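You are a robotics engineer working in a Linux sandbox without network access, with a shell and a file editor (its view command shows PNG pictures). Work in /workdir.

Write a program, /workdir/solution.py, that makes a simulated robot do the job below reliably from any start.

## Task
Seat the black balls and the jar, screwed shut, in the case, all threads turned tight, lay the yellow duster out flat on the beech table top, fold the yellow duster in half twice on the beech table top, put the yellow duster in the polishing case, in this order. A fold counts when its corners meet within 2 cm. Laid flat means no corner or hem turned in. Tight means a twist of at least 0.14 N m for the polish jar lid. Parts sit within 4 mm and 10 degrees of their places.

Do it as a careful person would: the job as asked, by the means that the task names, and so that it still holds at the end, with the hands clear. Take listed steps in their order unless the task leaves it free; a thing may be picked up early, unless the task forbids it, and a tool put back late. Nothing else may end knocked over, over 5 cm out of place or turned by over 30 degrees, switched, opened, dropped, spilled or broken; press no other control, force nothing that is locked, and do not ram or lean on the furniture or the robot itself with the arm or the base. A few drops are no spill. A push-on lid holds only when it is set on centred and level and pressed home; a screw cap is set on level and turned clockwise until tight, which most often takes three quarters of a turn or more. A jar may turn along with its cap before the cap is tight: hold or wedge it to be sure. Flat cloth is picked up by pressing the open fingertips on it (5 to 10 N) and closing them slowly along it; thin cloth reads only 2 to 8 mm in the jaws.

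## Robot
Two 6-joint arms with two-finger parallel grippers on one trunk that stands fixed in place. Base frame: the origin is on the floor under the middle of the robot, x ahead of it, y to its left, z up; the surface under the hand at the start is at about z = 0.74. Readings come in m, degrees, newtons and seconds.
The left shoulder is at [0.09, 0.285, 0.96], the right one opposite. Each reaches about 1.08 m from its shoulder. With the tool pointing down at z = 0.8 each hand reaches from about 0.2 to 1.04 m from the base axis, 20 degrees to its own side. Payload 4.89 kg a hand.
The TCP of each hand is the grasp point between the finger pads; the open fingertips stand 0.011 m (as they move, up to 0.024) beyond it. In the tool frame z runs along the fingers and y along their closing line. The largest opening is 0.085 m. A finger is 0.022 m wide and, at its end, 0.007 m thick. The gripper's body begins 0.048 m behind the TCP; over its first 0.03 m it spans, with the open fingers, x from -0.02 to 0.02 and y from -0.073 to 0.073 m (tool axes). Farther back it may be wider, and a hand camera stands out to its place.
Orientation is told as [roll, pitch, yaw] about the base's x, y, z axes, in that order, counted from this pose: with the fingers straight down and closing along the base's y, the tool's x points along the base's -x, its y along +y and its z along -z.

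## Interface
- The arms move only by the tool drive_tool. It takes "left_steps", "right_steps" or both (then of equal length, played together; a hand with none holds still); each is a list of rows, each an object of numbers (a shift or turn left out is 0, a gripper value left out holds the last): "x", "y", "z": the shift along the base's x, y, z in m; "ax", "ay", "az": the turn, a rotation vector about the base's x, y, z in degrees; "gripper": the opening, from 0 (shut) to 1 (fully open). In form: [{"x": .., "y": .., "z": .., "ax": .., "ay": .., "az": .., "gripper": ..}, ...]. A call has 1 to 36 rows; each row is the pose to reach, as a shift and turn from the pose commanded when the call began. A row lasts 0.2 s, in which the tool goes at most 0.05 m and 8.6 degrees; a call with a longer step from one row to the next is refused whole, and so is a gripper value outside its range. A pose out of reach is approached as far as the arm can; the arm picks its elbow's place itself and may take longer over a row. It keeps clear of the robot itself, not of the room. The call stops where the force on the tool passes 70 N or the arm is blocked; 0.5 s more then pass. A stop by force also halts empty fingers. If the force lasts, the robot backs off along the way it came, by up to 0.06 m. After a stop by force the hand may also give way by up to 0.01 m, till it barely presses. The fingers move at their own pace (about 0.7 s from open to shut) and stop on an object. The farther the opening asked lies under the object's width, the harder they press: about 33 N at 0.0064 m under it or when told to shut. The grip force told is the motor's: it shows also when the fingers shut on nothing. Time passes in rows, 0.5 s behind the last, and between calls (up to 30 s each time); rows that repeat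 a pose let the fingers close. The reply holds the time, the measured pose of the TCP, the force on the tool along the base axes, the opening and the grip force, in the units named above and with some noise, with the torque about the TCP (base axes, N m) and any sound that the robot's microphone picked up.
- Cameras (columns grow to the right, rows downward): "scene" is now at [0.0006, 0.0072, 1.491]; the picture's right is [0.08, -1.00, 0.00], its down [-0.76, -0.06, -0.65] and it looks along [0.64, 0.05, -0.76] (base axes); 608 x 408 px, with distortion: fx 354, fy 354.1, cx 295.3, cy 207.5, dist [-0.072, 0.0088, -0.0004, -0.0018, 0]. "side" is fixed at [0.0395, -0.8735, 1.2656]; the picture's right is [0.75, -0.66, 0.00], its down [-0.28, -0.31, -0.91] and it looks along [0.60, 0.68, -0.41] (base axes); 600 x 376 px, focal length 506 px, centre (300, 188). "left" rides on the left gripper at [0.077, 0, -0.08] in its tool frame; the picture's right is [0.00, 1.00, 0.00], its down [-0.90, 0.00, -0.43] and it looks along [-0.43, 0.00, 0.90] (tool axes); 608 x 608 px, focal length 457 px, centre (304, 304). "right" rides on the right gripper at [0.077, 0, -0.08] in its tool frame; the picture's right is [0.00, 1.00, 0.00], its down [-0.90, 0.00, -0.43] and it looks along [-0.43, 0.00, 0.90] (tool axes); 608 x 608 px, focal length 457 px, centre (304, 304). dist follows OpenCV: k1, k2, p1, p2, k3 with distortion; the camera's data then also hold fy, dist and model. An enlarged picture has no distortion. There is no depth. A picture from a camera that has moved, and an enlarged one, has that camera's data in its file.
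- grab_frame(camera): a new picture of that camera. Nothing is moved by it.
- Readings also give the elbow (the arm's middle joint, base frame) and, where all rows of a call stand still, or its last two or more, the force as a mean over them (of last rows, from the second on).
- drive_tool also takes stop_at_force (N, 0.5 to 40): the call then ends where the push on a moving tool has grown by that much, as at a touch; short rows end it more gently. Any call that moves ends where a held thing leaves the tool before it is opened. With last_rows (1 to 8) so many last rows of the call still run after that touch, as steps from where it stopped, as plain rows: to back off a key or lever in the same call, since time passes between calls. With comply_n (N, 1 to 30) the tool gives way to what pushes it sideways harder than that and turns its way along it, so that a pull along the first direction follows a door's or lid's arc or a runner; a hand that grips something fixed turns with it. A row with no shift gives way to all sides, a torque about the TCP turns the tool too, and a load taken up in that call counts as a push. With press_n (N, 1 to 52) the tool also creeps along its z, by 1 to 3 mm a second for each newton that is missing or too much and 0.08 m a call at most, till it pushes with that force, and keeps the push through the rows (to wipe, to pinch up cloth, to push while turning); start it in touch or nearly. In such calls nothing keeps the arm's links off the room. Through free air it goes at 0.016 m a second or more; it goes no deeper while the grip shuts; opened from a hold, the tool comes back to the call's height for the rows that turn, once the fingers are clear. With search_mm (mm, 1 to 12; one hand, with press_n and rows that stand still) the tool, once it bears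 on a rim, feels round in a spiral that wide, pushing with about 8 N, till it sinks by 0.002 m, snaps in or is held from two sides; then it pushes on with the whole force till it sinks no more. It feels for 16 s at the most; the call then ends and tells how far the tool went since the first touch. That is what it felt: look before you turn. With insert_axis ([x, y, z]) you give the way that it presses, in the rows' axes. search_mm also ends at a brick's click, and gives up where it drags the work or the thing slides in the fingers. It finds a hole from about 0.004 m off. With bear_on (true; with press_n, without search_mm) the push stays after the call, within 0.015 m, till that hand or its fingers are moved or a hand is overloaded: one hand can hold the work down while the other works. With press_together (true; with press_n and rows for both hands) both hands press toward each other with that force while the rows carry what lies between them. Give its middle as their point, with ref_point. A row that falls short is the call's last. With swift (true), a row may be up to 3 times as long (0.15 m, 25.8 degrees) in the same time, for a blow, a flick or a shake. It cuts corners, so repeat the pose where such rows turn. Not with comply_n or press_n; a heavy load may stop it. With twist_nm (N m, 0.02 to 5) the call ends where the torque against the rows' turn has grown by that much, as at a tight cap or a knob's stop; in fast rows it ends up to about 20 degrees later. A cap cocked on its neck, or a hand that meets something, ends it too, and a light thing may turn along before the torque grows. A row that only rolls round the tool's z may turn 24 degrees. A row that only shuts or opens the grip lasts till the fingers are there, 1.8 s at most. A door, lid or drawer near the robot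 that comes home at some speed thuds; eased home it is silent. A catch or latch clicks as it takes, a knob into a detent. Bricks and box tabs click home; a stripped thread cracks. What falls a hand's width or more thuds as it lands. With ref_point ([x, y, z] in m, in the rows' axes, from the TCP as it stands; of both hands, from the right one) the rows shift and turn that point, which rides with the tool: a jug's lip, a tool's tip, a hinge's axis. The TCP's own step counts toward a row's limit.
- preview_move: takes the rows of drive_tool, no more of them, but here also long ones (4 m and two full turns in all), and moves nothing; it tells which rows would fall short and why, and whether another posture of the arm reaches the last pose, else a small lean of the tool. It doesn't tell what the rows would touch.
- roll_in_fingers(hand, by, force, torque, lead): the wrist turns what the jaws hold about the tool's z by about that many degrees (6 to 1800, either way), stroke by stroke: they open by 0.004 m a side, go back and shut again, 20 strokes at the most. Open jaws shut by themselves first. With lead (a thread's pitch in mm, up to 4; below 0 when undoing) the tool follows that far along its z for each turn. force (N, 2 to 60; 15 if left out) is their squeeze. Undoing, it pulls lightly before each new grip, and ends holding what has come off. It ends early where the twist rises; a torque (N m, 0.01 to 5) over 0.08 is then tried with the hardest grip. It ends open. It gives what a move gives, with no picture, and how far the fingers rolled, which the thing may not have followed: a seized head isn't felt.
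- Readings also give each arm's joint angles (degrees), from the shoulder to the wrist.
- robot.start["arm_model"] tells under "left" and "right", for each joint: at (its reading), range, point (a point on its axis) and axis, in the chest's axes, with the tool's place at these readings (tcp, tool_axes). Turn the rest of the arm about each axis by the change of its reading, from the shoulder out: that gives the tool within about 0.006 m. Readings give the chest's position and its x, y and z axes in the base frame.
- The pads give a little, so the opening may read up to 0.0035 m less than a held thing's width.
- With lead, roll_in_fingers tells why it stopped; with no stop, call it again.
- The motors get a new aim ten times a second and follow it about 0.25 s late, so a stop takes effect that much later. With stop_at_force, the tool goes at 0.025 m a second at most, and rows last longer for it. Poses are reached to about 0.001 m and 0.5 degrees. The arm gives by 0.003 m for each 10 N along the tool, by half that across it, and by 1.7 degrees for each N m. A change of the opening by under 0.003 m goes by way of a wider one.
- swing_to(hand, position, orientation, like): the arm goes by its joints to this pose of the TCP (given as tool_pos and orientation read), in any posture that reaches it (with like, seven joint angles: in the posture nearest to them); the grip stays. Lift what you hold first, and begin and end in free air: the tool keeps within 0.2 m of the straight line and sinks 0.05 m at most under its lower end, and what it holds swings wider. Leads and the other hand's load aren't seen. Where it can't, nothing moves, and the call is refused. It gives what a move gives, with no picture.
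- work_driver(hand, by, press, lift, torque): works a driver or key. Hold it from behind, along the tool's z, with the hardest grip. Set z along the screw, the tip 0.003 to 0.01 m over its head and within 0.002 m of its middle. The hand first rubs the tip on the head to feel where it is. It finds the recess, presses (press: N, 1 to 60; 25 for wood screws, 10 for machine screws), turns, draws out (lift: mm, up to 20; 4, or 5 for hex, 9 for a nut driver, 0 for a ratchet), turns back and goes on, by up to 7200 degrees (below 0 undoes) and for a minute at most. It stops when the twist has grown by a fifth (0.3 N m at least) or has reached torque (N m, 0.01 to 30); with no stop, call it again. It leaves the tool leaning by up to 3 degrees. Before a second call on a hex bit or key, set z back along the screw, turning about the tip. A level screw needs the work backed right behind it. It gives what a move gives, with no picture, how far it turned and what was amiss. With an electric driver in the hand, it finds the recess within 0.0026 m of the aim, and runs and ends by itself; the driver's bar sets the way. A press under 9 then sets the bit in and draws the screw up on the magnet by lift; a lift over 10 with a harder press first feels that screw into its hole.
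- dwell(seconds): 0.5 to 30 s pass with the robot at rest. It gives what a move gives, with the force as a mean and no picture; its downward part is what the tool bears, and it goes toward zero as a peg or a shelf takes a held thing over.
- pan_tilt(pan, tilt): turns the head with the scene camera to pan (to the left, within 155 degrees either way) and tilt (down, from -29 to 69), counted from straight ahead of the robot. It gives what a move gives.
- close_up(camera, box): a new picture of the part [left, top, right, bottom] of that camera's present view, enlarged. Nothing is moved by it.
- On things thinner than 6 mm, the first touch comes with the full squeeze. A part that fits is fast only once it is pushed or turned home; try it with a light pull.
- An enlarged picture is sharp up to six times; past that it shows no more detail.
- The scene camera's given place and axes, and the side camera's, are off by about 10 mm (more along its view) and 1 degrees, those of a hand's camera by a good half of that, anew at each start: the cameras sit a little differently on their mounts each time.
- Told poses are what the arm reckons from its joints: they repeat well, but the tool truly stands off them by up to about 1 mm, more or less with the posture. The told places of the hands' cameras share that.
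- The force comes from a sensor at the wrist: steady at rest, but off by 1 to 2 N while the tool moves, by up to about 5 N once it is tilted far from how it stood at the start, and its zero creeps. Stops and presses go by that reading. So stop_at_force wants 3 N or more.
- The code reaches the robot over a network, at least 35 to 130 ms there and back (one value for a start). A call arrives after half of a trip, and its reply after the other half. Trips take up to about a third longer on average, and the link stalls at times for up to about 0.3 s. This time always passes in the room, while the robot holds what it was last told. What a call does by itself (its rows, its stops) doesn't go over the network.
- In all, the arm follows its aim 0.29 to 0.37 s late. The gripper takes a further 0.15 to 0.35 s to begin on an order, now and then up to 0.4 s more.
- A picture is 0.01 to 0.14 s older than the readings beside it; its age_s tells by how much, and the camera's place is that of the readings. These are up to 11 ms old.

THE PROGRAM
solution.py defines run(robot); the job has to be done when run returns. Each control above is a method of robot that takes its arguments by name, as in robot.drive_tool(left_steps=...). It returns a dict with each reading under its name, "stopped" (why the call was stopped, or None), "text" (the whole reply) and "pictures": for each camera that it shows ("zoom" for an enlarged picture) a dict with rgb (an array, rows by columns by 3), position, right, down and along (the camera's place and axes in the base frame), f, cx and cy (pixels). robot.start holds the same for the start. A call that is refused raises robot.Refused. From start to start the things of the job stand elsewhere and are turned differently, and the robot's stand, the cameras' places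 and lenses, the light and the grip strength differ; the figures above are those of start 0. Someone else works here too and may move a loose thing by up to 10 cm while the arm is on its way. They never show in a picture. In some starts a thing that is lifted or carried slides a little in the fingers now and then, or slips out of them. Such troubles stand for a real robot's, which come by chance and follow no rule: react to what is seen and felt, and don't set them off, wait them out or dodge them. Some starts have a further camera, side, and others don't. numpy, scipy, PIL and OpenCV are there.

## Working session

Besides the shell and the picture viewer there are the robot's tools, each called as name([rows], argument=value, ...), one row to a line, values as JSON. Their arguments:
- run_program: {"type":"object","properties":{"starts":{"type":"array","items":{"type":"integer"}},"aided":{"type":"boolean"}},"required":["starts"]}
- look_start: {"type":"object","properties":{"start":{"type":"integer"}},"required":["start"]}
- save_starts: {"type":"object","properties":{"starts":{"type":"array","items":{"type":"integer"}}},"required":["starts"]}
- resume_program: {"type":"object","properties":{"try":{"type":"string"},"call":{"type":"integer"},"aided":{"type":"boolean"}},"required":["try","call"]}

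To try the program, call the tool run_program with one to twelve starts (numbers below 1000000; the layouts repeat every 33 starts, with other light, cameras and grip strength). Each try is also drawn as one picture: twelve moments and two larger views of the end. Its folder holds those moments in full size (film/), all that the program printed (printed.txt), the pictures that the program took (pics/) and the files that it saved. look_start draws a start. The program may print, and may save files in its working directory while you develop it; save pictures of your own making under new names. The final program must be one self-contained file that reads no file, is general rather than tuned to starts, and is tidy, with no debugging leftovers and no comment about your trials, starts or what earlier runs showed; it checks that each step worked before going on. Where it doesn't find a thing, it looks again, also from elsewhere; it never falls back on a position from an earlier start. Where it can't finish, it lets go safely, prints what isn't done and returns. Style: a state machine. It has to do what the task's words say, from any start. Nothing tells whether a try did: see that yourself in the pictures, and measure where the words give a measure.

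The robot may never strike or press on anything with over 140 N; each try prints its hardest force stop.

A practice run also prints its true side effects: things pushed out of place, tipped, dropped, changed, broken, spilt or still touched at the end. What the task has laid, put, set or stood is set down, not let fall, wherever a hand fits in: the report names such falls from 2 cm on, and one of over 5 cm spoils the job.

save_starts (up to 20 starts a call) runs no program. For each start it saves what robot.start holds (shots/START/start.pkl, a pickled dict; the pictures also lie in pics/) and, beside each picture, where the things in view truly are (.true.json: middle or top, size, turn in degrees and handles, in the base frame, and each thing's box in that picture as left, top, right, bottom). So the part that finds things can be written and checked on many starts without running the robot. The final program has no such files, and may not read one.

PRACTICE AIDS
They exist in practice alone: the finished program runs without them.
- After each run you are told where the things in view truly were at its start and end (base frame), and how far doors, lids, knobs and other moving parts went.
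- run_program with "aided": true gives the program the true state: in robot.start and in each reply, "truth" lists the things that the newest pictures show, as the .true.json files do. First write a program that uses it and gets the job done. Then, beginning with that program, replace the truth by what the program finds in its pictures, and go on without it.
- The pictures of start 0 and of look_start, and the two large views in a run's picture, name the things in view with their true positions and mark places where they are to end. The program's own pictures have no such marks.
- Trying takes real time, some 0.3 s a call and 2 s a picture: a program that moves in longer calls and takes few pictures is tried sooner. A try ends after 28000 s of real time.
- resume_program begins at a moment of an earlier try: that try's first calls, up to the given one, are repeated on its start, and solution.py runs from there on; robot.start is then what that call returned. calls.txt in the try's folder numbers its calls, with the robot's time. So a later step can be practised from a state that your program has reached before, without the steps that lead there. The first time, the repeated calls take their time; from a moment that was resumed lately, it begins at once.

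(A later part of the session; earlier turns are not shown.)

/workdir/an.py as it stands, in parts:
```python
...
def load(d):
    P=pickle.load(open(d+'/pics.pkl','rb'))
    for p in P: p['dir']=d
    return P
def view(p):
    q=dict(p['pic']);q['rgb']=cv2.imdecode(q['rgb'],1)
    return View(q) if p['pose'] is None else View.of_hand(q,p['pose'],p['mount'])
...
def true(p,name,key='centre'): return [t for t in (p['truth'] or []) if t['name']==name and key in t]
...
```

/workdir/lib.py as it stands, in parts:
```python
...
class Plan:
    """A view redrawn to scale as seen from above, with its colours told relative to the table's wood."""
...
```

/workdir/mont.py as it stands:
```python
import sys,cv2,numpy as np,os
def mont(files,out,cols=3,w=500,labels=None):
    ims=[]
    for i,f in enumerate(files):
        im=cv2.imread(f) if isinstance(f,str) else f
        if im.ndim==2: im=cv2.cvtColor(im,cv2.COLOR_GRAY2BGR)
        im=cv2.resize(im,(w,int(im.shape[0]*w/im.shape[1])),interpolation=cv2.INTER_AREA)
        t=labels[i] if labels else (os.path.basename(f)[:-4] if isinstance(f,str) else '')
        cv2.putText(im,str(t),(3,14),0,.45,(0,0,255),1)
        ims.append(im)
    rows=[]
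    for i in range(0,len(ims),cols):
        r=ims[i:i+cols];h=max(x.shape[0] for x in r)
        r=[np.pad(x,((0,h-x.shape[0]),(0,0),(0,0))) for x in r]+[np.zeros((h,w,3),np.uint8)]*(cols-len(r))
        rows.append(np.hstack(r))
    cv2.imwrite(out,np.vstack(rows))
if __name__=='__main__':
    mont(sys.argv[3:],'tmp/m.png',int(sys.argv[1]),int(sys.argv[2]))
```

```bash
cd /workdir && cat src/g_parts.py src/d_parts.py
```

```text
# ---------------------------------------------------------------- balls, jar and lid

Grasp = namedtuple("Grasp", "hand yaw seat_yaw pitch offset")
SNUG, TIGHT, UNDO = 0.18, 0.26, 0.42
LAST_TURN = 18


def half_stroke(pitch):
    """How far either way a hand swings round the lid; pitched, it soon upsets its own torque reading."""
    return np.clip(360 / max(pitch, 1), 15, 40)


class Packer:
    """Seats the balls and the jar in the case and screws the lid on."""

    def __init__(self, bench):
        self.bench, self.rig = bench, bench.rig
        self.misled = []

    def seats(self, part):
        return self.bench.case.to_base(SOCKETS_AT if part is BALL else [POCKET_AT])

    def free_seats(self, view, part):
        foot = part.seated - THREAD_DEPTH * (part is LID)
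        return [seat for seat in self.seats(part)
                if all(distance(place, seat) > part.play for place in find_marks(view, part, seat, 0.04, foot))]

    def loose(self, view, part, centre, half):
        """The places, as (x, y, height of the foot), of such parts that are not in their seats."""
        bench, places = self.bench, []
        for seen in find_marks(view, part, centre, half):
            pixel = view.project(above(seen, part.mark))
            local = bench.case.to_local(view.ground(pixel, CASE_HEIGHT + part.mark))
            if (abs(local - TRAY_AT) < TRAY_HALF).all():
                foot = CASE_FLOOR
            elif (abs(local) < CASE_HALF).all():
                foot = CASE_HEIGHT
            else:
                foot = REST_LIFT if part is BALL and on_rest(view, seen) else 0.0
            place = view.ground(pixel, foot + part.mark)
            in_seat = cdist([view.ground(pixel, part.seated + part.mark)], self.seats(part)).min() < part.play
            false = sum(distance(place, point) < 0.008 for point in self.misled) >= 2
            if not in_seat and not false and distance(bench.on_table(place, 0.0), place) < 0.01:
                places.append(np.r_[place, foot])
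        return places

    def find(self, part):
        """A loose part's place, with a close view of it."""
        bench = self.bench
        for wide in bench.search_views():
            for rough in self.loose(wide, part, wide.ground(wide.centre), 0.5):
                view = bench.overview(rough, 0.26)
                DBG.pics[-1]["tag"] = "find " + part.name  #DBG
                places = self.loose(view, part, rough, 0.14)
                if places:
                    return places[0], view
        self.misled = []
        raise Setback(f"no loose {part.name} is in sight")

    @staticmethod
    def holding(part, place, yaw, pitch, offset=0.0):
        """The pose in which the fingers hold a part whose foot is at this place."""
        tips = above(place[:2] + offset * heading(yaw), place[2] + part.tips + FINGER_HALF_WIDTH * np.sin(np.radians(pitch)))
        return pose_with(UP * tip_length(part.width), tips, yaw, pitch * heading(yaw))

    def room_around(self, part, place, view):
        """A function that tells how far points lie from whatever stands beside a part."""
        case = self.bench.case
        plan = Plan(view, place, 0.1, 0.001, place[2] + 0.006)
        body = np.vstack([above(ring(place, part.width * 0.58 + 0.004), place[2] + rise) for rise in (0, part.height)])
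        others = plan.seen & ((abs(plan.red - 0.05) > 0.18) | (abs(plan.yellow - 0.02) > 0.22)) & (plan.red > -0.5)
        others &= ~plan.inside(hull(view.ground(view.project(body), place[2] + 0.006)))
        others = ndimage.binary_opening(others | (plan.red < -0.5) & (place[2] != REST_LIFT), iterations=2)
        if place[2] + part.tips < CASE_HEIGHT:
            tray = plan.inside(case.to_base(TRAY_AT + rectangle(TRAY_HALF)))
            others |= plan.inside(case.to_base(rectangle(CASE_HALF))) & ~tray
        room = (ndimage.distance_transform_edt(~others) - ndimage.distance_transform_edt(others)) * plan.scale
        return lambda points: plan.at(room, points)

    def least_pitch(self, arm, part, start, end):
        """The pitch that an arm needs to hold a part at two places, each given with its yaw, or None."""
        for pitch in range(0, 31, 2):
            swings = (half_stroke(pitch), -half_stroke(pitch) - LAST_TURN) if part is LID else (0,)
            stations = [start] + [(end[0], end[1] + swing) for swing in swings]
            if all(arm.spare(raised(self.holding(part, *station, pitch), rise)) >= 0
                   for station in stations for rise in (0, 0.06 * (station is start or part is not LID))):
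                return pitch
        return None

    def plan_grasp(self, part, place, seat, view):
        """The grasp that has room for the fingers and reaches both the part and its seat with the least pitch."""
        room, case = self.room_around(part, place, view), self.bench.case
        fingers = np.array([(x, side * (part.width / 2 + y)) for x in np.linspace(-1, 1, 5) * FINGER_HALF_WIDTH
                            for y in (0.002, 0.008, 0.014, 0.02) for side in (1, -1)])
        corner, step = (jar_corner(view, place[:2], place[2]), 60) if part is JAR else (case.angle, 15)
        choices = []
        for (hand, arm), angle in itertools.product(self.rig.arms.items(), range(0, 360, step)):
            turn = wrap(corner + angle - arm.azimuth(place))
            yaw, out = arm.azimuth(place) + turn, arm.azimuth(seat)
            seat_yaw = out + (LAST_TURN / 2 if part is LID else wrap(case.angle - out, 60))
            pitch = self.least_pitch(arm, part, (place, yaw), (seat, seat_yaw))
            if pitch is not None:
                for offset in (0.0, 0.0065, -0.0065) if part is BALL else (0.0,):
                    clear = room(Frame(place[:2], yaw).to_base(fingers + (offset, 0))).min()
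                    cost = pitch / 10 + abs(turn) / 120 + distance(arm.base[:2], seat[:2]) + 220 * abs(offset)
                    choices.append((cost - 200 * min(clear, 0.015) + 5 * (clear <= 0),
                                    Grasp(hand, yaw, seat_yaw, pitch, offset)))
        if not choices:
            raise Setback(f"the {part.name} is out of reach")
        return min(choices)[1]

    def pick(self, part, seat):
        """Closes a hand on a loose part; returns the grasp and the part's place."""
        rig = self.rig
        place, view = self.find(part)
        grasp = self.plan_grasp(part, place, seat, view)
        hand = grasp.hand
        DBG.log("grasp", part.name, place, *grasp)  #DBG
        rig.travel({hand: raised(self.holding(part, place, grasp.yaw, grasp.pitch), 0.06)}, width=part.width + 0.016)
        places = self.loose(rig.view(hand), part, place, 0.06)
        DBG.pics[-1]["tag"] = "hover " + part.name; DBG.log("hover", *places)  #DBG
        if not places or distance(places[0], place) > 0.004:
            self.misled.append(place[:2])
            raise Setback(f"the {part.name} is no longer where it was seen")
        pose = self.holding(part, places[0], grasp.yaw, grasp.pitch, grasp.offset)
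        rig.move(hand, raised(pose, 0.03), pace=0.02)
        if rig.follow({hand: [pose]}, pace=0.004, stop_at_force=5):
            if rig.pose(hand)[2] > pose[2] + 0.004:
                raise Setback(f"the fingers met something beside the {part.name}")
            rig.move(hand, raised(rig.pose(hand), 0.001))
        rig.grip([hand], part.width + 0.006, part.width, 0, 0)
        self.check_hold(hand, part)
        return grasp, places[0]

    def check_hold(self, hand, part):
        if not -0.0045 < self.rig.width(hand) - part.width < 0.003:
            raise Setback(f"the {part.name} is not held as it should be")

    def carry(self, part, grasp, place, goal):
        """Takes a held part from its place to another, gently and just clear of what may stand on the way."""
        rig, case = self.rig, self.bench.case
        tall = [(socket, BALL_RADIUS, BALL.seated + BALL.height) for socket in SOCKETS_AT]
        tall += [] if part is JAR else [(POCKET_AT, 0.025, JAR.seated + JAR_HEIGHT)]

        def clearance(local):
            heights = [height for centre, radius, height in tall
                       if distance(local, centre) < radius + part.width / 2 + 0.035]
            jar_may_be_loose = part is BALL and (abs(local) > CASE_HALF - 0.01).any()
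            return max(max(heights, default=CASE_HEIGHT) + 0.007, (JAR_HEIGHT + 0.003) * jar_may_be_loose)

        points = np.linspace(place[:2], goal[:2], int(distance(place[:2], goal[:2]) / 0.015) + 2)
        yaws = np.linspace(rig.pose(grasp.hand)[3], grasp.seat_yaw, len(points))
        stations = [(np.r_[point, clearance(case.to_local(point))], yaw) for point, yaw in zip(points, yaws)]
        way = [self.holding(part, *station, grasp.pitch, grasp.offset) for station in [*stations, (goal, yaws[-1])]]
        rig.move(grasp.hand, *way, pace=0.016)
        self.check_hold(grasp.hand, part)

    def bring(self, part, seat, rim):
        """Picks a part up and holds it just over its seat's rim; one that has slid is set aside instead."""
        goal = np.r_[seat, rim + 0.005]
        grasp, place = self.pick(part, goal)
        before = self.rig.view(grasp.hand)
        DBG.pics[-1]["tag"] = "held " + part.name  #DBG
        self.carry(part, grasp, place, goal)
        slide = slide_between(before, self.rig.view(grasp.hand), above(ring(place, part.radius + 0.002), place[2] + part.mark))
        DBG.pics[-1]["tag"] = "brought " + part.name  #DBG
        if slide > 4.5 and part is not BALL:
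            self.set_aside(part, grasp, seat)
            raise Setback(f"the {part.name} slid in the fingers")
        return grasp

    def set_aside(self, part, grasp, seat):
        """Stands a part in the tray, where it can be gripped anew."""
        self.carry(part, grasp, seat, np.r_[self.bench.case.to_base(TRAY_AT + (0.03, 0)), CASE_FLOOR + 0.015])
        self.rig.touch(grasp.hand, 0.025)
        self.leave(grasp.hand, part)

    def leave(self, hand, part):
        rig = self.rig
        rig.grip([hand], part.width + 0.004, part.width + 0.014)
        rig.move(hand, raised(rig.pose(hand), 0.04), pace=0.02)

    def seat_balls(self):
        """Seats one ball; tells whether both were in already."""
        free = self.free_seats(self.bench.see_case(), BALL)
        if free:
            hand = self.bring(BALL, free[0], CASE_HEIGHT).hand
            self.rig.touch(hand, 0.03)
            self.leave(hand, BALL)
        return not free

    def seat_jar(self):
        """Seats the jar; tells whether it was in already."""
        rig = self.rig
        free = self.free_seats(self.bench.see_case(), JAR)
        if not free:
            return True
        grasp = self.bring(JAR, free[0], CASE_HEIGHT)
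        hand, home = grasp.hand, self.holding(JAR, np.r_[free[0], JAR.seated], grasp.seat_yaw, grasp.pitch)
        rig.touch(hand, 0.025, force=12)
        DBG.log("jar over home", rig.pose(hand)[:3] - home[:3])  #DBG
        if rig.pose(hand)[2] > home[2] + 0.006:
            rig.call("drive_tool", **{hand + "_steps": [{"z": 0.0}] * 4}, press_n=12, search_mm=4, insert_axis=[0, 0, -1])
            DBG.log("jar over home", rig.pose(hand)[:3] - home[:3])  #DBG
        if rig.pose(hand)[2] > home[2] + 0.008:
            self.set_aside(JAR, grasp, place_of(TIP, rig.pose(hand)))
            raise Setback("the jar does not enter its pocket")
        self.leave(hand, JAR)
        return False

    def swing(self, grasp, seat, turn, rows, **options):
        """Swings the hand round the jar's axis until it is turned this far from its middle posture."""
        yaws = np.linspace(self.rig.pose(grasp.hand)[3], grasp.seat_yaw + turn, rows + 1)[1:]
        way = [self.holding(LID, np.r_[seat, LID.seated + 0.001], yaw, grasp.pitch) for yaw in yaws]
        return self.rig.follow({grasp.hand: way}, **options)

    def stroke(self, grasp, seat, sense, twist):
        """Grips the lid anew and turns it, clockwise for a sense of -1; tells how far, and if it came to a stop."""
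        rig, hand, turn = self.rig, grasp.hand, sense * half_stroke(grasp.pitch)
        rig.grip([hand], LID.width + 0.012)
        self.swing(grasp, seat, -0.9 * turn, 12)
        self.swing(grasp, seat, -turn, 1)
        rig.grip([hand], LID.width, 0)
        self.check_hold(hand, LID)
        start = rig.pose(hand)[3]
        stopped = self.swing(grasp, seat, turn, 14, press_n=6, insert_axis=[0, 0, -1], twist_nm=twist)
        return abs(rig.pose(hand)[3] - start), bool(stopped)

    def tighten(self, grasp, seat):
        """Turns the lid on slowly, pressing so that the case stays put; tells whether the twist came to be tight."""
        lever = above(seat, LID.seated) - self.rig.pose(grasp.hand)[:3]
        rows = [{"az": -max(row, 0.0)} for row in range(-8, LAST_TURN + 1)]
        stopped = self.rig.call("drive_tool", **{grasp.hand + "_steps": rows}, ref_point=lever.tolist(),
                                press_n=16, insert_axis=[0, 0, -1], twist_nm=TIGHT)["stopped"]
        return "torque" in (stopped or "")

    def screw_lid(self):
        """Sets the lid on the jar, which the pocket keeps from turning, and screws it tight."""
        rig = self.rig
        view = self.bench.see_case()
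        seat, on_jar = self.seats(LID)[0], not self.free_seats(view, LID)
        if on_jar:
            place = np.r_[seat, LID.seated]
            grasp = self.plan_grasp(LID, place, place, view)
            rig.travel({grasp.hand: self.holding(LID, place, grasp.seat_yaw, grasp.pitch)}, 0.14, LID.width + 0.02)
        else:
            grasp = self.bring(LID, seat, JAR.seated + JAR_HEIGHT)
            rig.touch(grasp.hand, 0.014, force=8)
        turned, stroke = 0.0, 2 * half_stroke(grasp.pitch)
        for _ in range(int(800 / stroke)):
            turn, stopped = self.stroke(grasp, seat, -1, SNUG)
            turned += turn
            DBG.log("turned", turned, stopped)  #DBG
            if stopped and self.tighten(grasp, seat):
                break
            turned += LAST_TURN * stopped
        else:
            raise Setback("the lid does not come tight")
        if turned < 260 and not on_jar:
            for _ in range(int((turned + 120) / stroke)):
                self.stroke(grasp, seat, 1, UNDO)
            raise Setback("the lid came to a stop too early")
        self.leave(grasp.hand, LID)
        return not self.free_seats(self.bench.see_case(), LID)


# ---------------------------------------------------------------- the case and the parts in pictures

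def hexagon(centre, flats, corner_bearing):
    return ring(centre, flats / np.sqrt(3), 6, corner_bearing)


def case_rims():
    """Points along the case's outer edge and its tray's rim, and the ways outward from them."""
    figures = rectangle(CASE_HALF), TRAY_AT + rectangle(TRAY_HALF)
    marks = [(point, heading(bearing(b - a) + 90)) for figure in figures
             for a, b in zip(figure, np.roll(figure, 1, axis=0))
             for point in np.linspace(a, b, int(distance(a, b) / 0.003))[1:-1]]
    return np.moveaxis(marks, 1, 0)


RIM_POINTS, RIM_OUTWARD = case_rims()


def rim_contrast(view, case, spread):
    """How much lighter the picture is just outside the case's rims than just inside them."""
    outer, inner = (above(case.to_base(RIM_POINTS + side * RIM_OUTWARD), CASE_HEIGHT) for side in (spread, -spread))
    shown = view.shows(outer)
    step = np.log((view.sample(outer) + 8) / (view.sample(inner) + 8))
    return np.tanh(np.maximum(step[shown], 0) / 0.6).sum() / max(shown.sum(), 100)


def fit_case(view, case):
    """The case's frame near a rough one, and how clearly its rims show there."""
    def moved(change):
        return Frame(case.origin + change[:2] / 1000, case.angle + change[2] / 2)

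    trials = np.array(list(itertools.product(range(-12, 13, 3), range(-9, 10, 3), (-5, 0, 5))), float)
    change = max(trials, key=lambda trial: rim_contrast(view, moved(trial), 0.0025))
    for spread in (0.002, 0.0007):
        simplex = change + np.vstack([np.zeros(3), np.eye(3)]) * spread * 600
        change = minimize(lambda trial: -rim_contrast(view, moved(trial), spread), change, method="Nelder-Mead",
                          options={"initial_simplex": simplex, "xatol": 0.05, "fatol": 0.001}).x
    return moved(change), rim_contrast(view, moved(change), 0.0012)


def find_case(view, table):
    """The case's frame, with x toward its pocket, if a view shows all of it; else None."""
    plan = Plan(view, table.origin, 0.7, 0.002, CASE_HEIGHT)
    walnut = plan.seen & (plan.light < -0.55) & (abs(plan.red - 0.14) < 0.16) & (abs(plan.yellow + 0.02) < 0.18)
    for outline in plan.blobs(walnut, speck=0.014, crack=0.006):
        box, half = box_around(outline, table.angle)
        if abs(np.sort(half)[::-1] - CASE_HALF).max() < 0.015:
            lengthwise = box.angle + 90 * (half[1] > half[0])
            case, clarity = max((fit_case(view, Frame(box.origin, wrap(lengthwise + turn))) for turn in (0, 180)),
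                                key=lambda fit: fit[1])
            DBG.log("case", case.origin, case.angle, clarity)  #DBG
            if clarity > 0.33:
                return case
    return None


def ball_mask(plan):
    ground = ndimage.grey_closing(plan.light, size=int(0.02 / plan.scale))
    black = (plan.light < -0.8) & (plan.red + plan.yellow < -0.2) & (plan.red > -0.5)
    return ndimage.binary_fill_holes(black | (ground > -0.5) & (plan.light < ground - 0.7))


def polish_mask(plan):
    return (plan.light > -1.7) & (abs(plan.red - 0.04) < 0.125) & (plan.yellow < -0.15)


def lid_mask(plan):
    return plan.red > 0.33


# A part is found by a round mark of one colour: its mask, its radius, and how high over the part's foot it lies.
# The fingers take the part where it has this width, with their tips at this height over its foot.
# Seated, its foot is at this height and its mark shows within this play of the seat.
Part = namedtuple("Part", "name mask radius mark height width tips seated play")
BALL = Part("ball", ball_mask, 0.0057, 0.007, 2 * BALL_RADIUS, 2 * BALL_RADIUS, 0.0018, 0.0156, 0.0045)
JAR = Part("jar", polish_mask, POLISH_RADIUS, JAR_HEIGHT, JAR_HEIGHT, JAR_FLATS, 0.019, 0.005, 0.0035)
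LID = Part("lid", lid_mask, LID_RADIUS, 0.0105, LID_HEIGHT, 2 * LID_RADIUS, 0.0025, 0.045, 0.006)


def find_marks(view, part, centre, half, foot=0.0):
    """The places, nearest the centre first, where a view shows such a part, if its foot is at this height."""
    plan = Plan(view, centre, half, min(half / 250, 0.001), foot + part.mark)
    places = []
    for outline in plan.blobs(plan.seen & part.mask(plan), speck=0.5 * part.radius, crack=0.002):
        size = np.sqrt(area(outline) / np.pi)
        place = centroid(outline)
        spokes = np.linalg.norm(outline - place, axis=1)
        if 0.7 < size / part.radius < 1.35 and spokes.min() > 0.55 * spokes.max():
            around = ring(place, 1.15 * size + 0.001)
            walled = plan.at((plan.red < -0.08) & (plan.light > -1.5), around).mean() > 0.25
            if plan.at(plan.seen, around).all() and (walled or part is not JAR):
                places.append(place)
    return sorted(places, key=lambda place: distance(place, centre[:2]))


def on_rest(view, place):
    """Whether a ball lies on the green rest."""
    plan = Plan(view, place, 0.03, 0.001, BALL_RADIUS)
    return plan.at(plan.red < -0.55, ring(place, 0.012)).mean() > 0.5


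def jar_corner(view, place, foot=0.0):
    """The bearing of one of the six corners of the jar."""
    plan = Plan(view, place, 0.05, 0.0003, foot + JAR_SHOULDER)
    pale = np.clip(-(plan.yellow + 0.12) / 0.08, -1, 1)

    def agreement(angle):
        edges = np.vstack([above(hexagon(place, JAR_FLATS, angle), foot + height) for height in (0, JAR_SHOULDER)])
        return pale[plan.inside(hull(view.ground(view.project(edges), foot + JAR_SHOULDER)))].sum()

    return float(np.argmax(ndimage.gaussian_filter1d([agreement(angle) for angle in range(60)], 2.0, mode="wrap")))


def slide_between(before, after, rim, search=30):
    """By how many pixels a held part, with this rim in the first view, has moved in the second."""
    first, second = (np.float32(np.pad(tones(view.rgb) * (0.15, 1, 1), [(search, search)] * 2 + [(0, 0)], "edge"))
                     for view in (before, after))
    left, top, width, height = cv2.boundingRect(before.project(rim))
    fit = cv2.matchTemplate(second[top:, left:][:height + 2 * search, :width + 2 * search],
                            first[top + search:, left + search:][:height, :width], cv2.TM_CCOEFF_NORMED)
    DBG.log("slide", np.subtract(cv2.minMaxLoc(fit)[3], search), fit.max())  #DBG
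    return distance(cv2.minMaxLoc(fit)[3], (search, search))
```

```bash
cd /workdir && cat src/b_view.py src/c_find.py src/f_bench.py; grep -n "NOTE setback\|STATE" runs/044_start150/log.txt | head -20 | cut -c1-150
```

```text
# ---------------------------------------------------------------- pictures

class View:
    """A picture with the place and lens of its camera."""

    def __init__(self, picture, position=None, axes=None):
        self.picture, self.rgb = picture, picture["rgb"]
        self.position = np.array(picture["position"]) if position is None else position
        self.axes = np.c_[picture["right"], picture["down"], picture["along"]] if axes is None else axes
        self.focal = np.array([picture["f"], picture.get("fy", picture["f"])])
        self.centre = np.array([picture["cx"], picture["cy"]]) - 0.5
        self.radial = np.array(picture.get("dist", (0.0, 0.0)))[:2]

    @classmethod
    def of_hand(cls, picture, pose, mount):
        axes = tool_axes(pose) @ CAMERA_AXES @ Rotation.from_rotvec(mount[3:]).as_matrix()
        return cls(picture, place_of(CAMERA_PLACE + mount[:3], pose), axes)

    def bulge(self, rays):
        square = np.minimum((rays ** 2).sum(axis=-1, keepdims=True), 2.0)
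        return 1 + self.radial[0] * square + self.radial[1] * square ** 2

    def project(self, points):
        local = (points - self.position) @ self.axes
        rays = local[..., :2] / np.maximum(local[..., 2:], 1e-3)
        return (rays * self.bulge(rays) * self.focal + self.centre).astype(np.float32)

    def ground(self, pixels, height=0.0):
        """Where the rays through these pixels come to a height over the table."""
        seen = rays = (np.asarray(pixels, float) - self.centre) / self.focal
        for _ in range(4):
            rays = seen / self.bulge(rays)
        rays = rays @ self.axes.T[:2] + self.axes[:, 2]
        return self.position[:2] + rays[..., :2] * (TABLE_Z + height - self.position[2]) / rays[..., 2:]

    def shows(self, points):
        pixels = self.project(points)
        return ((pixels >= 0) & (pixels <= np.array(self.rgb.shape[1::-1]) - 1)).all(axis=-1)

    def sample(self, points):
        """The picture's green at a list of points in space."""
        return ndimage.map_coordinates(self.rgb[..., 1], self.project(points).T[::-1], order=1, output=np.float32)


class Plan:
    """A view redrawn to scale as seen from above, with its colours told relative to the table's wood."""

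    def __init__(self, view, centre, half, scale, height=0.0):
        self.view, self.scale, self.corner = view, scale, np.asarray(centre)[:2] - half
        steps = np.arange(int(2 * half / scale))
        self.points = self.to_base(np.stack(np.meshgrid(steps, steps), axis=-1))
        pixels = view.project(above(self.points, height))
        self.seen = ((pixels >= 0) & (pixels <= np.array(view.rgb.shape[1::-1]) - 1)).all(axis=-1)
        self.rgb = cv2.remap(view.rgb, pixels, None, cv2.INTER_LINEAR, borderMode=cv2.BORDER_REPLICATE)
        self.light, self.red, self.yellow = np.moveaxis(tones(self.rgb) - wood_tone(view.rgb), -1, 0)

    def to_base(self, cells):
        return self.corner + np.asarray(cells) * self.scale

    def to_cells(self, points):
        return np.round((np.asarray(points)[..., :2] - self.corner) / self.scale).astype(np.int32)

    def inside(self, polygon):
        return cv2.fillPoly(np.zeros(self.seen.shape, np.uint8), [self.to_cells(polygon)], 1) > 0

    def at(self, image, points):
        cells = np.clip(self.to_cells(points), 0, len(image) - 1)
        return image[cells[..., 1], cells[..., 0]]

    def disc(self, size):
        cells = int(size / self.scale) // 2 * 2 + 1
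        return cv2.getStructuringElement(cv2.MORPH_ELLIPSE, (cells, cells))

    def blobs(self, mask, speck=0.0, crack=0.0):
        """The outlines of a mask's patches, largest first, with cracks closed and specks left out."""
        mask = cv2.morphologyEx(mask.astype(np.uint8), cv2.MORPH_CLOSE, self.disc(crack))
        mask = cv2.morphologyEx(mask, cv2.MORPH_OPEN, self.disc(speck))
        contours = cv2.findContours(mask, cv2.RETR_EXTERNAL, cv2.CHAIN_APPROX_NONE)[0]
        outlines = [self.to_base(contour[:, 0]) for contour in contours if cv2.contourArea(contour) > 0]
        return sorted(outlines, key=area, reverse=True)

    def wood(self):
        return self.seen & (self.light > -0.6) & (abs(self.red) < 0.13) & (abs(self.yellow - 0.02) < 0.22)


def tones(rgb):
    """Logarithms of green, of red over green and of green over blue."""
    red, green, blue = np.moveaxis(np.log(cv2.GaussianBlur(rgb.astype(np.float32), (0, 0), 0.8) + 8), -1, 0)
    return np.stack([green, red - green, green - blue], axis=-1)


def wood_tone(rgb):
    """The tones of the light, warm wood in a picture, whatever the camera's exposure and cast."""
    values = tones(rgb)[::3, ::3].reshape(-1, 3)
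    light, red, yellow = values.T
    warm = values[(red > 0.02) & (red < 0.42) & (yellow > 0.17) & (yellow < 0.68) & (yellow > red) & (light > 4.4)]
    if len(warm) < 50:
        return np.array([5.15, 0.21, 0.37], np.float32)
    return np.median(warm[warm[:, 0] > np.percentile(warm[:, 0], 95) - 0.4], axis=0)


def area(outline):
    return cv2.contourArea(np.float32(outline))


def centroid(outline):
    moments = cv2.moments(np.float32(outline) * 1000)
    return np.array([moments["m10"], moments["m01"]]) / moments["m00"] / 1000


def resampled(outline, step):
    closed = np.vstack([outline, outline[:1]])
    run = np.r_[0, np.cumsum(np.linalg.norm(np.diff(closed, axis=0), axis=1))]
    marks = np.arange(0, run[-1], step)
    return np.c_[np.interp(marks, run, closed[:, 0]), np.interp(marks, run, closed[:, 1])]


def hull(points):
    return cv2.convexHull(np.float32(points))[:, 0].astype(float)


def depth_in(outline, point):
    """How far a point lies inside an outline; below zero outside it."""
    return cv2.pointPolygonTest(np.float32(outline), (float(point[0]), float(point[1])), True)


def box_around(outline, towards):
    """The frame and half sizes of the least rectangle round an outline, with its x axis nearest a bearing."""
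    centre, _, angle = cv2.minAreaRect(np.float32(outline) * 1000)
    frame = Frame(np.array(centre) / 1000, towards + wrap(angle - towards, 90))
    return frame, abs(frame.to_local(outline)).max(axis=0)


# ---------------------------------------------------------------- camera mounts and the table

def wood_grain(view, centre):
    plan = Plan(view, centre, 0.24, 0.0008)
    grain = cv2.GaussianBlur(plan.light, (0, 0), 0.8) - cv2.GaussianBlur(plan.light, (0, 0), 6)
    bare = cv2.morphologyEx((plan.wood() & (plan.red < 0.08)).astype(np.uint8), cv2.MORPH_CLOSE, plan.disc(0.008))
    return plan, grain, cv2.erode(bare, np.ones((41, 41), np.uint8))


def grain_matches(first, second, search, half=16):
    """The pixels at which two views show the same marks in the wood."""
    (plan, grain, bare), (other_plan, other_grain, other_bare) = first, second
    edge = half + search
    shared = np.pad((bare & other_bare)[edge:-edge, edge:-edge], edge)
    marks = cv2.goodFeaturesToTrack(grain, 50, 0.03, 15, mask=shared, blockSize=11)
    pairs = []
    for u, v in [] if marks is None else marks[:, 0].astype(int):
        fit = cv2.matchTemplate(other_grain[v - edge:v + edge + 1, u - edge:u + edge + 1],
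                                grain[v - half:v + half + 1, u - half:u + half + 1], cv2.TM_CCOEFF_NORMED)
        _, peak, _, (a, b) = cv2.minMaxLoc(fit)
        if peak > 0.65 and min(a, b) > 0 and max(a, b) < 2 * search:
            before, after = np.array([fit[b, a - 1], fit[b - 1, a]]), np.array([fit[b, a + 1], fit[b + 1, a]])
            fraction = (before - after) / (before + after - 2 * peak - 1e-6) / 2
            pairs.append([(u, v), fraction + (u + a - search, v + b - search)])
    points = above(plan.to_base(np.reshape(pairs, (-1, 2, 2))), 0.0)
    return plan.view.project(points[:, 0]), other_plan.view.project(points[:, 1])


def find_mount(shots, centre):
    """The shift and turn of a hand camera that make its pictures of the table agree, or None."""
    mount = np.zeros(6)
    for search in (36, 10, 5):
        grains = [wood_grain(View.of_hand(picture, pose, mount), centre) for picture, pose in shots]
        matches = [(i, j, *grain_matches(grains[i], grains[j], search))
                   for i, j in itertools.combinations(range(len(shots)), 2)]

        def misfit(trial):
            views = [View.of_hand(picture, pose, trial) for picture, pose in shots]
            return np.concatenate([(views[i].ground(a) - views[j].ground(b)).ravel() for i, j, a, b in matches]
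                                  + [0.02 * trial]) * 1000

        for tolerance in (3.0, 0.5):
            mount = least_squares(misfit, mount, loss="cauchy", f_scale=tolerance, x_scale=0.01).x
    errors = abs(misfit(mount))
    DBG.log("mount", mount, len(errors), np.median(errors))  #DBG
    return mount if (errors < 0.6).sum() > max(80, 0.6 * len(errors)) else None


def find_table(views):
    """The frame (x away from the robot) and half sizes of as much table top as the views show, or None."""
    plans = [Plan(view, (0.5, 0.0), 1.2, 0.004) for view in views]
    blobs = plans[0].blobs(np.any([plan.wood() for plan in plans], axis=0), speck=0.05)
    blobs = [blob for blob in blobs if area(blob) > 0.015 and cdist(blob[::4], blobs[0][::4]).min() < 0.25]
    if sum(map(area, blobs)) < 0.2:
        return None
    outline = hull(np.vstack(blobs))
    frame, half = box_around(outline, bearing(centroid(outline)))
    if half[0] > half[1]:
        frame, half = box_around(outline, frame.angle + 90 * np.sign(frame.axes[1] @ frame.origin))
    return frame, half - 0.005



# ---------------------------------------------------------------- looking about

class Bench:
    """What is known of the table and the case, and the ways to look at them."""

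    def __init__(self, rig):
        self.rig = rig
        self.table = self.half = self.case = None
        self.views = []
        self.calibrated = set()

    def find_table(self, attempt):
        rig = self.rig
        views = [View(rig.robot.start["pictures"]["scene"])]
        if attempt:
            for pan in (-50, 50, 0):
                rig.call("pan_tilt", pan=pan, tilt=58 - 8 * attempt)
                views.append(View(rig.call("grab_frame", camera="scene")["pictures"]["scene"]))
        found = find_table(views)
        if found is None:
            raise Setback("the table is not in sight")
        self.table, self.half = found
        rig.facing = self.table.angle

    def on_table(self, point, margin):
        """The nearest point that lies this far inside the table's edges."""
        limit = self.half - margin
        return self.table.to_base(np.clip(self.table.to_local(point), -limit, limit))

    def calibrate(self, attempt):
        """Finds how each hand camera sits, from the grain of the table seen from five sides."""
        rig = self.rig
        for hand in [hand for hand in HANDS if hand not in self.calibrated]:
            arm = rig.arms[hand]
            way = heading(bearing(self.table.origin - arm.base[:2]) + 15 * (0, 1, -1)[attempt % 3])
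            spot = above(self.on_table(arm.base[:2] + (0.55 + 0.04 * attempt) * way, 0.14), 0.0)
            out = arm.azimuth(spot)
            shots = []
            for turn, reach, lean in ((0, 0.36, (0, 0)), (-75, 0.28, (0, 12)), (0, 0.27, (-15, 0)),
                                      (10, 0.30, (14, 0)), (75, 0.28, (0, -12))):
                view = rig.look(hand, spot, reach, out + turn, Frame((0, 0), out).to_base(lean))
                shots.append((view.picture, rig.pose(hand)))
            mount = find_mount(shots, spot)
            if mount is None:
                raise Setback(f"the {hand} camera's pictures do not agree")
            rig.mounts[hand] = mount
            self.calibrated.add(hand)

    def nearer_hand(self, point):
        return min(HANDS, key=lambda hand: distance(self.rig.arms[hand].base[:2], point[:2]))

    def overview(self, point, reach, turn=0.0, lean=0.0):
        """A view of a point of the table by the nearer hand, turned and leaning outward by so much."""
        hand = self.nearer_hand(point)
        azimuth = self.rig.arms[hand].azimuth(point)
        return self.rig.look(hand, above(point, 0.0), reach, azimuth + turn, lean * heading(azimuth))

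    def survey(self, attempt=0):
        """Takes pictures of the whole table top, and finds its edges and the case in them."""
        spots = np.array([[-0.4, 0.55], [-0.4, -0.05], [-0.4, -0.6]]) + 0.15 * heading(120 * attempt) * (attempt > 0)
        self.views = [self.overview(spot, 0.55) for spot in self.table.to_base(spots * self.half)]
        self.table, self.half = find_table(self.views) or (self.table, self.half)
        case = next(filter(None, (find_case(view, self.table) for view in self.views[::-1])), None)
        if case is None:
            raise Setback("the case is not in sight")
        self.case = case

    def search_views(self):
        """Yields views of the table: those at hand, then new ones, then closer ones from other sides."""
        yield from self.views[::-1]
        self.survey()
        yield from self.views[::-1]
        for along, depth in itertools.product(np.linspace(-0.8, 0.8, 5), (-0.55, 0.4)):
            yield self.overview(self.table.to_base(self.half * (depth, along)), 0.36, turn=60 * np.sign(depth))

    def see_case(self):
        """Measures the case anew; returns a close view of its seats."""
        for _ in range(2):
            view = self.overview(self.case.to_base(POCKET_AT - (0.015, 0)), 0.26)
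            case, clarity = fit_case(view, self.case)
            DBG.log("case", case.origin, case.angle, clarity); DBG.pics[-1]["tag"] = "case"  #DBG
            if clarity > 0.33:
                self.case = case
                return view
            self.survey()
        raise Setback("the case's rims do not show")
1:#0 t0.0 STATE FIND_TABLE
2:#0 t0.0 STATE CALIBRATE
35:#30 t45.0 STATE SURVEY
46:#39 t61.4 STATE BALLS
68:#56 t88.4 STATE BALLS
93:#76 t120.3 STATE BALLS
98:#79 t123.3 STATE JAR
115:#92 t143.3 NOTE setback stopped in row 13 (right hand): the held thing left the tool; the commanded pose is now the measured one
118:#94 t145.9 STATE JAR
166:#139 t224.1 NOTE setback no loose jar is in sight
167:#139 t224.1 STATE JAR
212:#181 t301.2 NOTE setback no loose jar is in sight
213:#181 t301.2 STATE JAR
258:#223 t378.1 NOTE setback no loose jar is in sight
259:#223 t378.1 STATE JAR
304:#265 t455.8 NOTE setback no loose jar is in sight
305:#265 t455.8 STATE JAR
350:#307 t535.7 NOTE setback no loose jar is in sight
351:#307 t535.7 STATE JAR
396:#349 t613.2 NOTE setback no loose jar is in sight
```

```bash
cd /workdir && sed -n 100,120p runs/044_start150/log.txt | cut -c1-260; grep " case " runs/048_start178/log.txt | cut -c1-80 | head -40; for d in runs/04[348]_*; do grep -h " case " $d/log.txt | awk '{printf "%.2f ",$NF}' | cut -c1-70; echo; done | grep .; cat > tmp/a.py <<'E'
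from an import *
A=load('/workdir/runs/044_start150'); ims=[];lab=[]
for p in A:
    if 94<p['n']<140 and true(p,'polish jar'):
        t=true(p,'polish jar')[0]; v=view(p)
        ims.append(Plan(v,t['centre'],.07,.0004,.02).rgb[...,::-1].transpose(1,0,2)[::-1,::-1].copy()); lab.append(str(p['n']))
print(t)
A=load('/workdir/runs/048_start178')
for p in [p for p in A if p['tag']=='case'][:6]: ims.append(view(p).rgb[...,::-1].copy()); lab.append(str(p['n']))
mont(ims,'tmp/m.png',6,320,lab)
E
python3 - < tmp/a.py
```

```text
#81 t126.1   . dwell {'seconds': 0.5} 
#82 t126.1   . grab_frame {'camera': 'right'} pic 25
#82 t126.1 case [0.8133, -0.2842] -0.3481 0.6193
#83 t129.1   . drive_tool {'left_steps': 9, 'right_steps': 9} l [0.5203, 0.5558, 1.0403] [32.9, 0.4, -0.2] w 0.0848 g 0.2000 F [-0.1, 0.0, 0.4] Tz 0.0100 r [0.6084, -0.258, 0.9104] [3.0, 0.0, -0.2] w 0.0851 g 0.1000 F [0.1, 0.0, 0.0] Tz 0.0000 
#84 t130.2   . dwell {'seconds': 0.5} 
#85 t130.2   . grab_frame {'camera': 'right'} pic 26
#85 t130.2 grasp jar [0.6028, -0.2589, 0.0] right -25.0000 -0.3481 0 0.0000
#86 t133.3   . drive_tool {'left_steps': 6, 'right_steps': 6} l [0.5202, 0.5559, 1.0403] [32.4, -0.1, -0.3] w 0.0581 g 0.0000 F [0.7, -0.6, 1.2] Tz 0.0100 r [0.603, -0.2588, 0.8405] [-25.0, 0.1, -0.3] w 0.0584 g 0.1000 F [-0.2, 0.0, 0.4] Tz 0.0100 
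#87 t133.3   . grab_frame {'camera': 'right'} pic 27
#87 t133.3 hover [0.603, -0.2588, 0.0]
#88 t134.7   . drive_tool {'right_steps': 2} r [0.6029, -0.259, 0.8113] [-24.9, 0.1, 0.2] w 0.0584 g 0.0000 F [-0.7, -0.1, 0.1] Tz 0.0100 
#89 t137.1   . drive_tool {'right_steps': 8, 'stop_at_force': 5} r [0.6026, -0.2588, 0.7812] [-24.9, -0.0, 0.2] w 0.0584 g 0.1000 F [-0.2, -0.2, 0.5] Tz 0.0300 
#90 t140.0   . drive_tool {'right_steps': 4} r [0.6026, -0.2588, 0.7813] [-24.9, 0.1, -0.4] w 0.0419 g 43.5000 F [-0.4, 0.0, -0.2] Tz 0.0000 
#91 t140.0   . grab_frame {'camera': 'right'} pic 28
#92 t143.3   . drive_tool {'right_steps': 24} r [0.7309, -0.2692, 0.8092] [-14.7, -0.2, 0.1] w 0.0000 g 31.9000 F [-1.2, 0.4, 0.2] Tz -0.0100 stopped in row 13 (right hand): the held thing left the tool; the commanded pose is now the measured one
#92 t143.3 NOTE setback stopped in row 13 (right hand): the held thing left the tool; the commanded pose is now the measured one
#93 t144.7   . drive_tool {'right_steps': 3} r [0.73, -0.2694, 0.81] [-14.9, -0.4, 0.1] w 0.0158 g 0.0000 F [-0.3, -0.1, -0.3] Tz -0.0100 
#94 t145.9   . drive_tool {'right_steps': 2} r [0.7296, -0.2695, 0.8398] [-14.9, -0.4, 0.1] w 0.0158 g 0.0000 F [-0.5, -0.2, -0.2] Tz -0.0200 
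#94 t145.9 STATE JAR
#95 t147.9   . drive_tool {'left_steps': 6, 'right_steps': 6} l [0.5206, 0.5557, 1.0401] [32.4, -0.1, -0.3] w 0.0848 g 0.0000 F [-0.3, 0.0, 0.7] Tz 0.0000 r [0.8967, -0.2844, 0.9095] [0.2, 0.0, -0.1] w 0.0851 g 0.0000 F [-0.9, -0.3, -0.1] Tz 0.0100 
#96 t149.1   . dwell {'seconds': 0.5} 
#39 t60.6 case [0.8621, -0.4356] -0.2927 0.6351
#42 t65.6 case [0.8622, -0.4315] -0.3837 0.2839
#51 t78.9 case [0.8632, -0.4355] -0.3341 0.6343
#54 t84.1 case [0.8621, -0.4314] -0.4011 0.2923
#63 t97.5 case [0.8627, -0.4353] -0.2892 0.6365
#66 t102.2 case [0.8621, -0.4346] -0.2841 0.5727
#83 t131.8 case [0.862, -0.4328] -0.4154 0.2682
#92 t145.2 case [0.8626, -0.4355] -0.3535 0.6358
#95 t150.0 case [0.8623, -0.4343] -0.3664 0.5758
#112 t177.8 case [0.8621, -0.4343] -0.3611 0.5775
#115 t180.6 case [0.8621, -0.4311] -0.3684 0.2880
#124 t193.7 case [0.8628, -0.4356] -0.2810 0.6354
#127 t198.5 case [0.8622, -0.4315] -0.2856 0.2809
#136 t211.9 case [0.863, -0.4356] -0.3180 0.6387
#139 t216.5 case [0.862, -0.432] -0.3888 0.2859
#148 t229.7 case [0.863, -0.4358] -0.2650 0.6402
#151 t234.2 case [0.862, -0.4343] -0.3425 0.5716
#166 t256.0 case [0.8622, -0.4344] -0.3284 0.5739
#179 t276.1 case [0.8623, -0.4312] -0.3297 0.2821
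#188 t289.2 case [0.8626, -0.4361] -0.3327 0.6349
#191 t293.8 case [0.8623, -0.4344] -0.2791 0.5728
#209 t325.1 case [0.8625, -0.4325] -0.3133 0.2585
#218 t338.2 case [0.863, -0.4356] -0.2982 0.6370
#221 t342.9 case [0.8628, -0.4343] -0.2675 0.5619
#224 t345.6 case [0.8628, -0.4342] -0.3270 0.5617
#272 t446.0 case [0.8625, -0.4328] -0.3508 0.2726
#281 t459.2 case [0.8633, -0.4352] -0.3626 0.6317
#284 t463.8 case [0.8625, -0.4316] -0.3594 0.2812
#293 t477.1 case [0.8636, -0.4349] -0.3325 0.6253
#296 t481.8 case [0.8625, -0.4343] -0.3506 0.5628
#308 t503.8 case [0.863, -0.4289] -3.3442 0.5850
#641 t1332.3 case [0.863, -0.4293] -3.3392 0.5785
#654 t1365.2 case [0.8631, -0.426] -3.3932 0.2950
#663 t1378.6 case [0.8634, -0.4296] -3.3895 0.6223
#666 t1383.2 case [0.8629, -0.429] -3.4330 0.5824
#693 t1437.0 case [0.8629, -0.429] -3.3703 0.5953
0.53 0.59 0.59 0.60 0.60 0.59 0.59 0.59 0.60 0.59 0.61 
0.55 0.53 0.58 0.58 0.58 0.58 0.55 0.58 0.57 0.48 0.45 0.57 0.60 
0.56 0.61 0.60 0.60 0.60 0.59 0.59 0.59 0.60 0.60 0.60 
0.54 0.45 0.45 0.58 0.44 0.43 0.44 0.45 0.43 0.46 0.59 
0.61 0.59 0.59 0.59 0.27 0.61 0.59 0.59 0.59 0.59 
0.56 0.56 0.55 0.55 0.56 0.55 0.55 0.55 0.55 0.56 0.55 0.58 
0.43 0.58 0.57 0.56 0.57 0.57 0.57 0.56 0.57 0.57 0.57 0.56 0.56 0.56 
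0.46 0.65 0.65 0.65 0.65 0.65 0.65 0.65 
0.50 0.61 0.60 0.61 0.60 0.61 0.60 0.52 0.60 0.61 0.61 0.61 0.62 
0.00 0.34 0.56 0.56 0.56 0.56 0.56 0.56 0.56 0.56 0.56 0.57 0.57 0.58 
0.52 0.60 0.59 0.59 0.59 0.58 0.58 0.59 0.59 0.59 0.59 
0.42 0.67 0.67 0.67 0.67 0.67 0.44 0.66 0.66 0.66 
0.44 0.58 0.58 0.58 0.58 0.57 0.57 0.58 0.57 0.58 0.58 
0.60 0.57 0.57 0.57 0.59 0.57 0.56 0.57 0.57 0.57 0.58 
0.53 0.63 0.63 0.63 0.62 0.64 0.62 0.63 0.62 0.63 0.63 0.63 0.63 0.63 
0.52 0.60 0.61 0.61 0.61 0.60 0.60 0.61 0.60 0.31 0.53 0.60 0.64 
0.56 0.59 0.59 0.59 0.59 0.58 0.59 0.59 0.59 0.59 
0.45 0.59 0.58 0.58 0.57 0.57 0.57 0.57 0.57 0.58 0.58 
0.47 0.59 0.59 0.59 0.58 0.58 0.58 0.58 0.58 0.58 0.58 0.58 
0.57 0.61 0.61 0.61 0.62 0.62 0.58 0.62 0.58 0.61 0.58 0.61 0.59 0.62 
0.55 0.65 0.65 0.65 0.65 0.63 0.64 0.64 0.64 0.64 0.64 0.64 0.65 0.65 
0.61 0.59 0.28 0.61 0.59 0.59 0.28 0.62 0.59 0.29 0.61 0.58 0.57 0.60 
0.42 0.56 0.57 0.57 0.57 0.56 0.51 0.51 0.55 0.56 0.53 
0.58 0.71 0.71 0.71 0.71 0.70 0.36 0.69 0.69 0.69 0.59 0.69 0.70 0.61 
0.53 0.62 0.62 0.62 0.61 0.60 0.62 0.55 0.61 0.60 0.61 0.61 0.61 0.62 
0.60 0.61 0.61 0.60 0.60 0.59 0.59 0.30 0.61 0.60 0.61 0.61 0.60 
0.55 0.31 0.56 0.61 0.31 0.56 0.61 0.61 0.61 0.60 0.61 0.61 0.61 0.61 
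0.57 0.30 0.57 0.58 0.58 0.58 0.58 0.58 0.57 0.59 0.58 0.59 
0.56 0.59 0.58 0.58 0.58 0.58 0.58 0.59 0.60 0.60 0.60 
0.40 0.53 0.54 0.54 0.53 0.54 0.53 0.53 0.53 0.54 
0.64 0.28 0.63 0.29 0.64 0.57 0.27 0.64 0.58 0.58 0.29 0.64 0.28 0.64 
0.54 0.61 0.61 0.61 0.62 0.60 0.61 0.60 0.60 0.61 
0.61 0.70 0.69 0.69 0.68 0.69 0.68 0.69 
0.44 0.57 0.57 0.57 0.57 0.57 0.57 0.58 
0.54 0.61 0.61 0.60 0.59 0.62 0.54 0.59 0.57 0.57 0.59 0.58 0.57 
0.55 0.71 0.55 0.71 0.71 0.71 0.70 0.70 0.70 0.67 
{'name': 'polish jar', 'centre': [0.617, -0.258, 0.761], 'size': [0.042, 0.047, 0.045], 'yaw': -11.0, 'tilt': 90, 'foot_top_z': [0.74, 0.782]}
```

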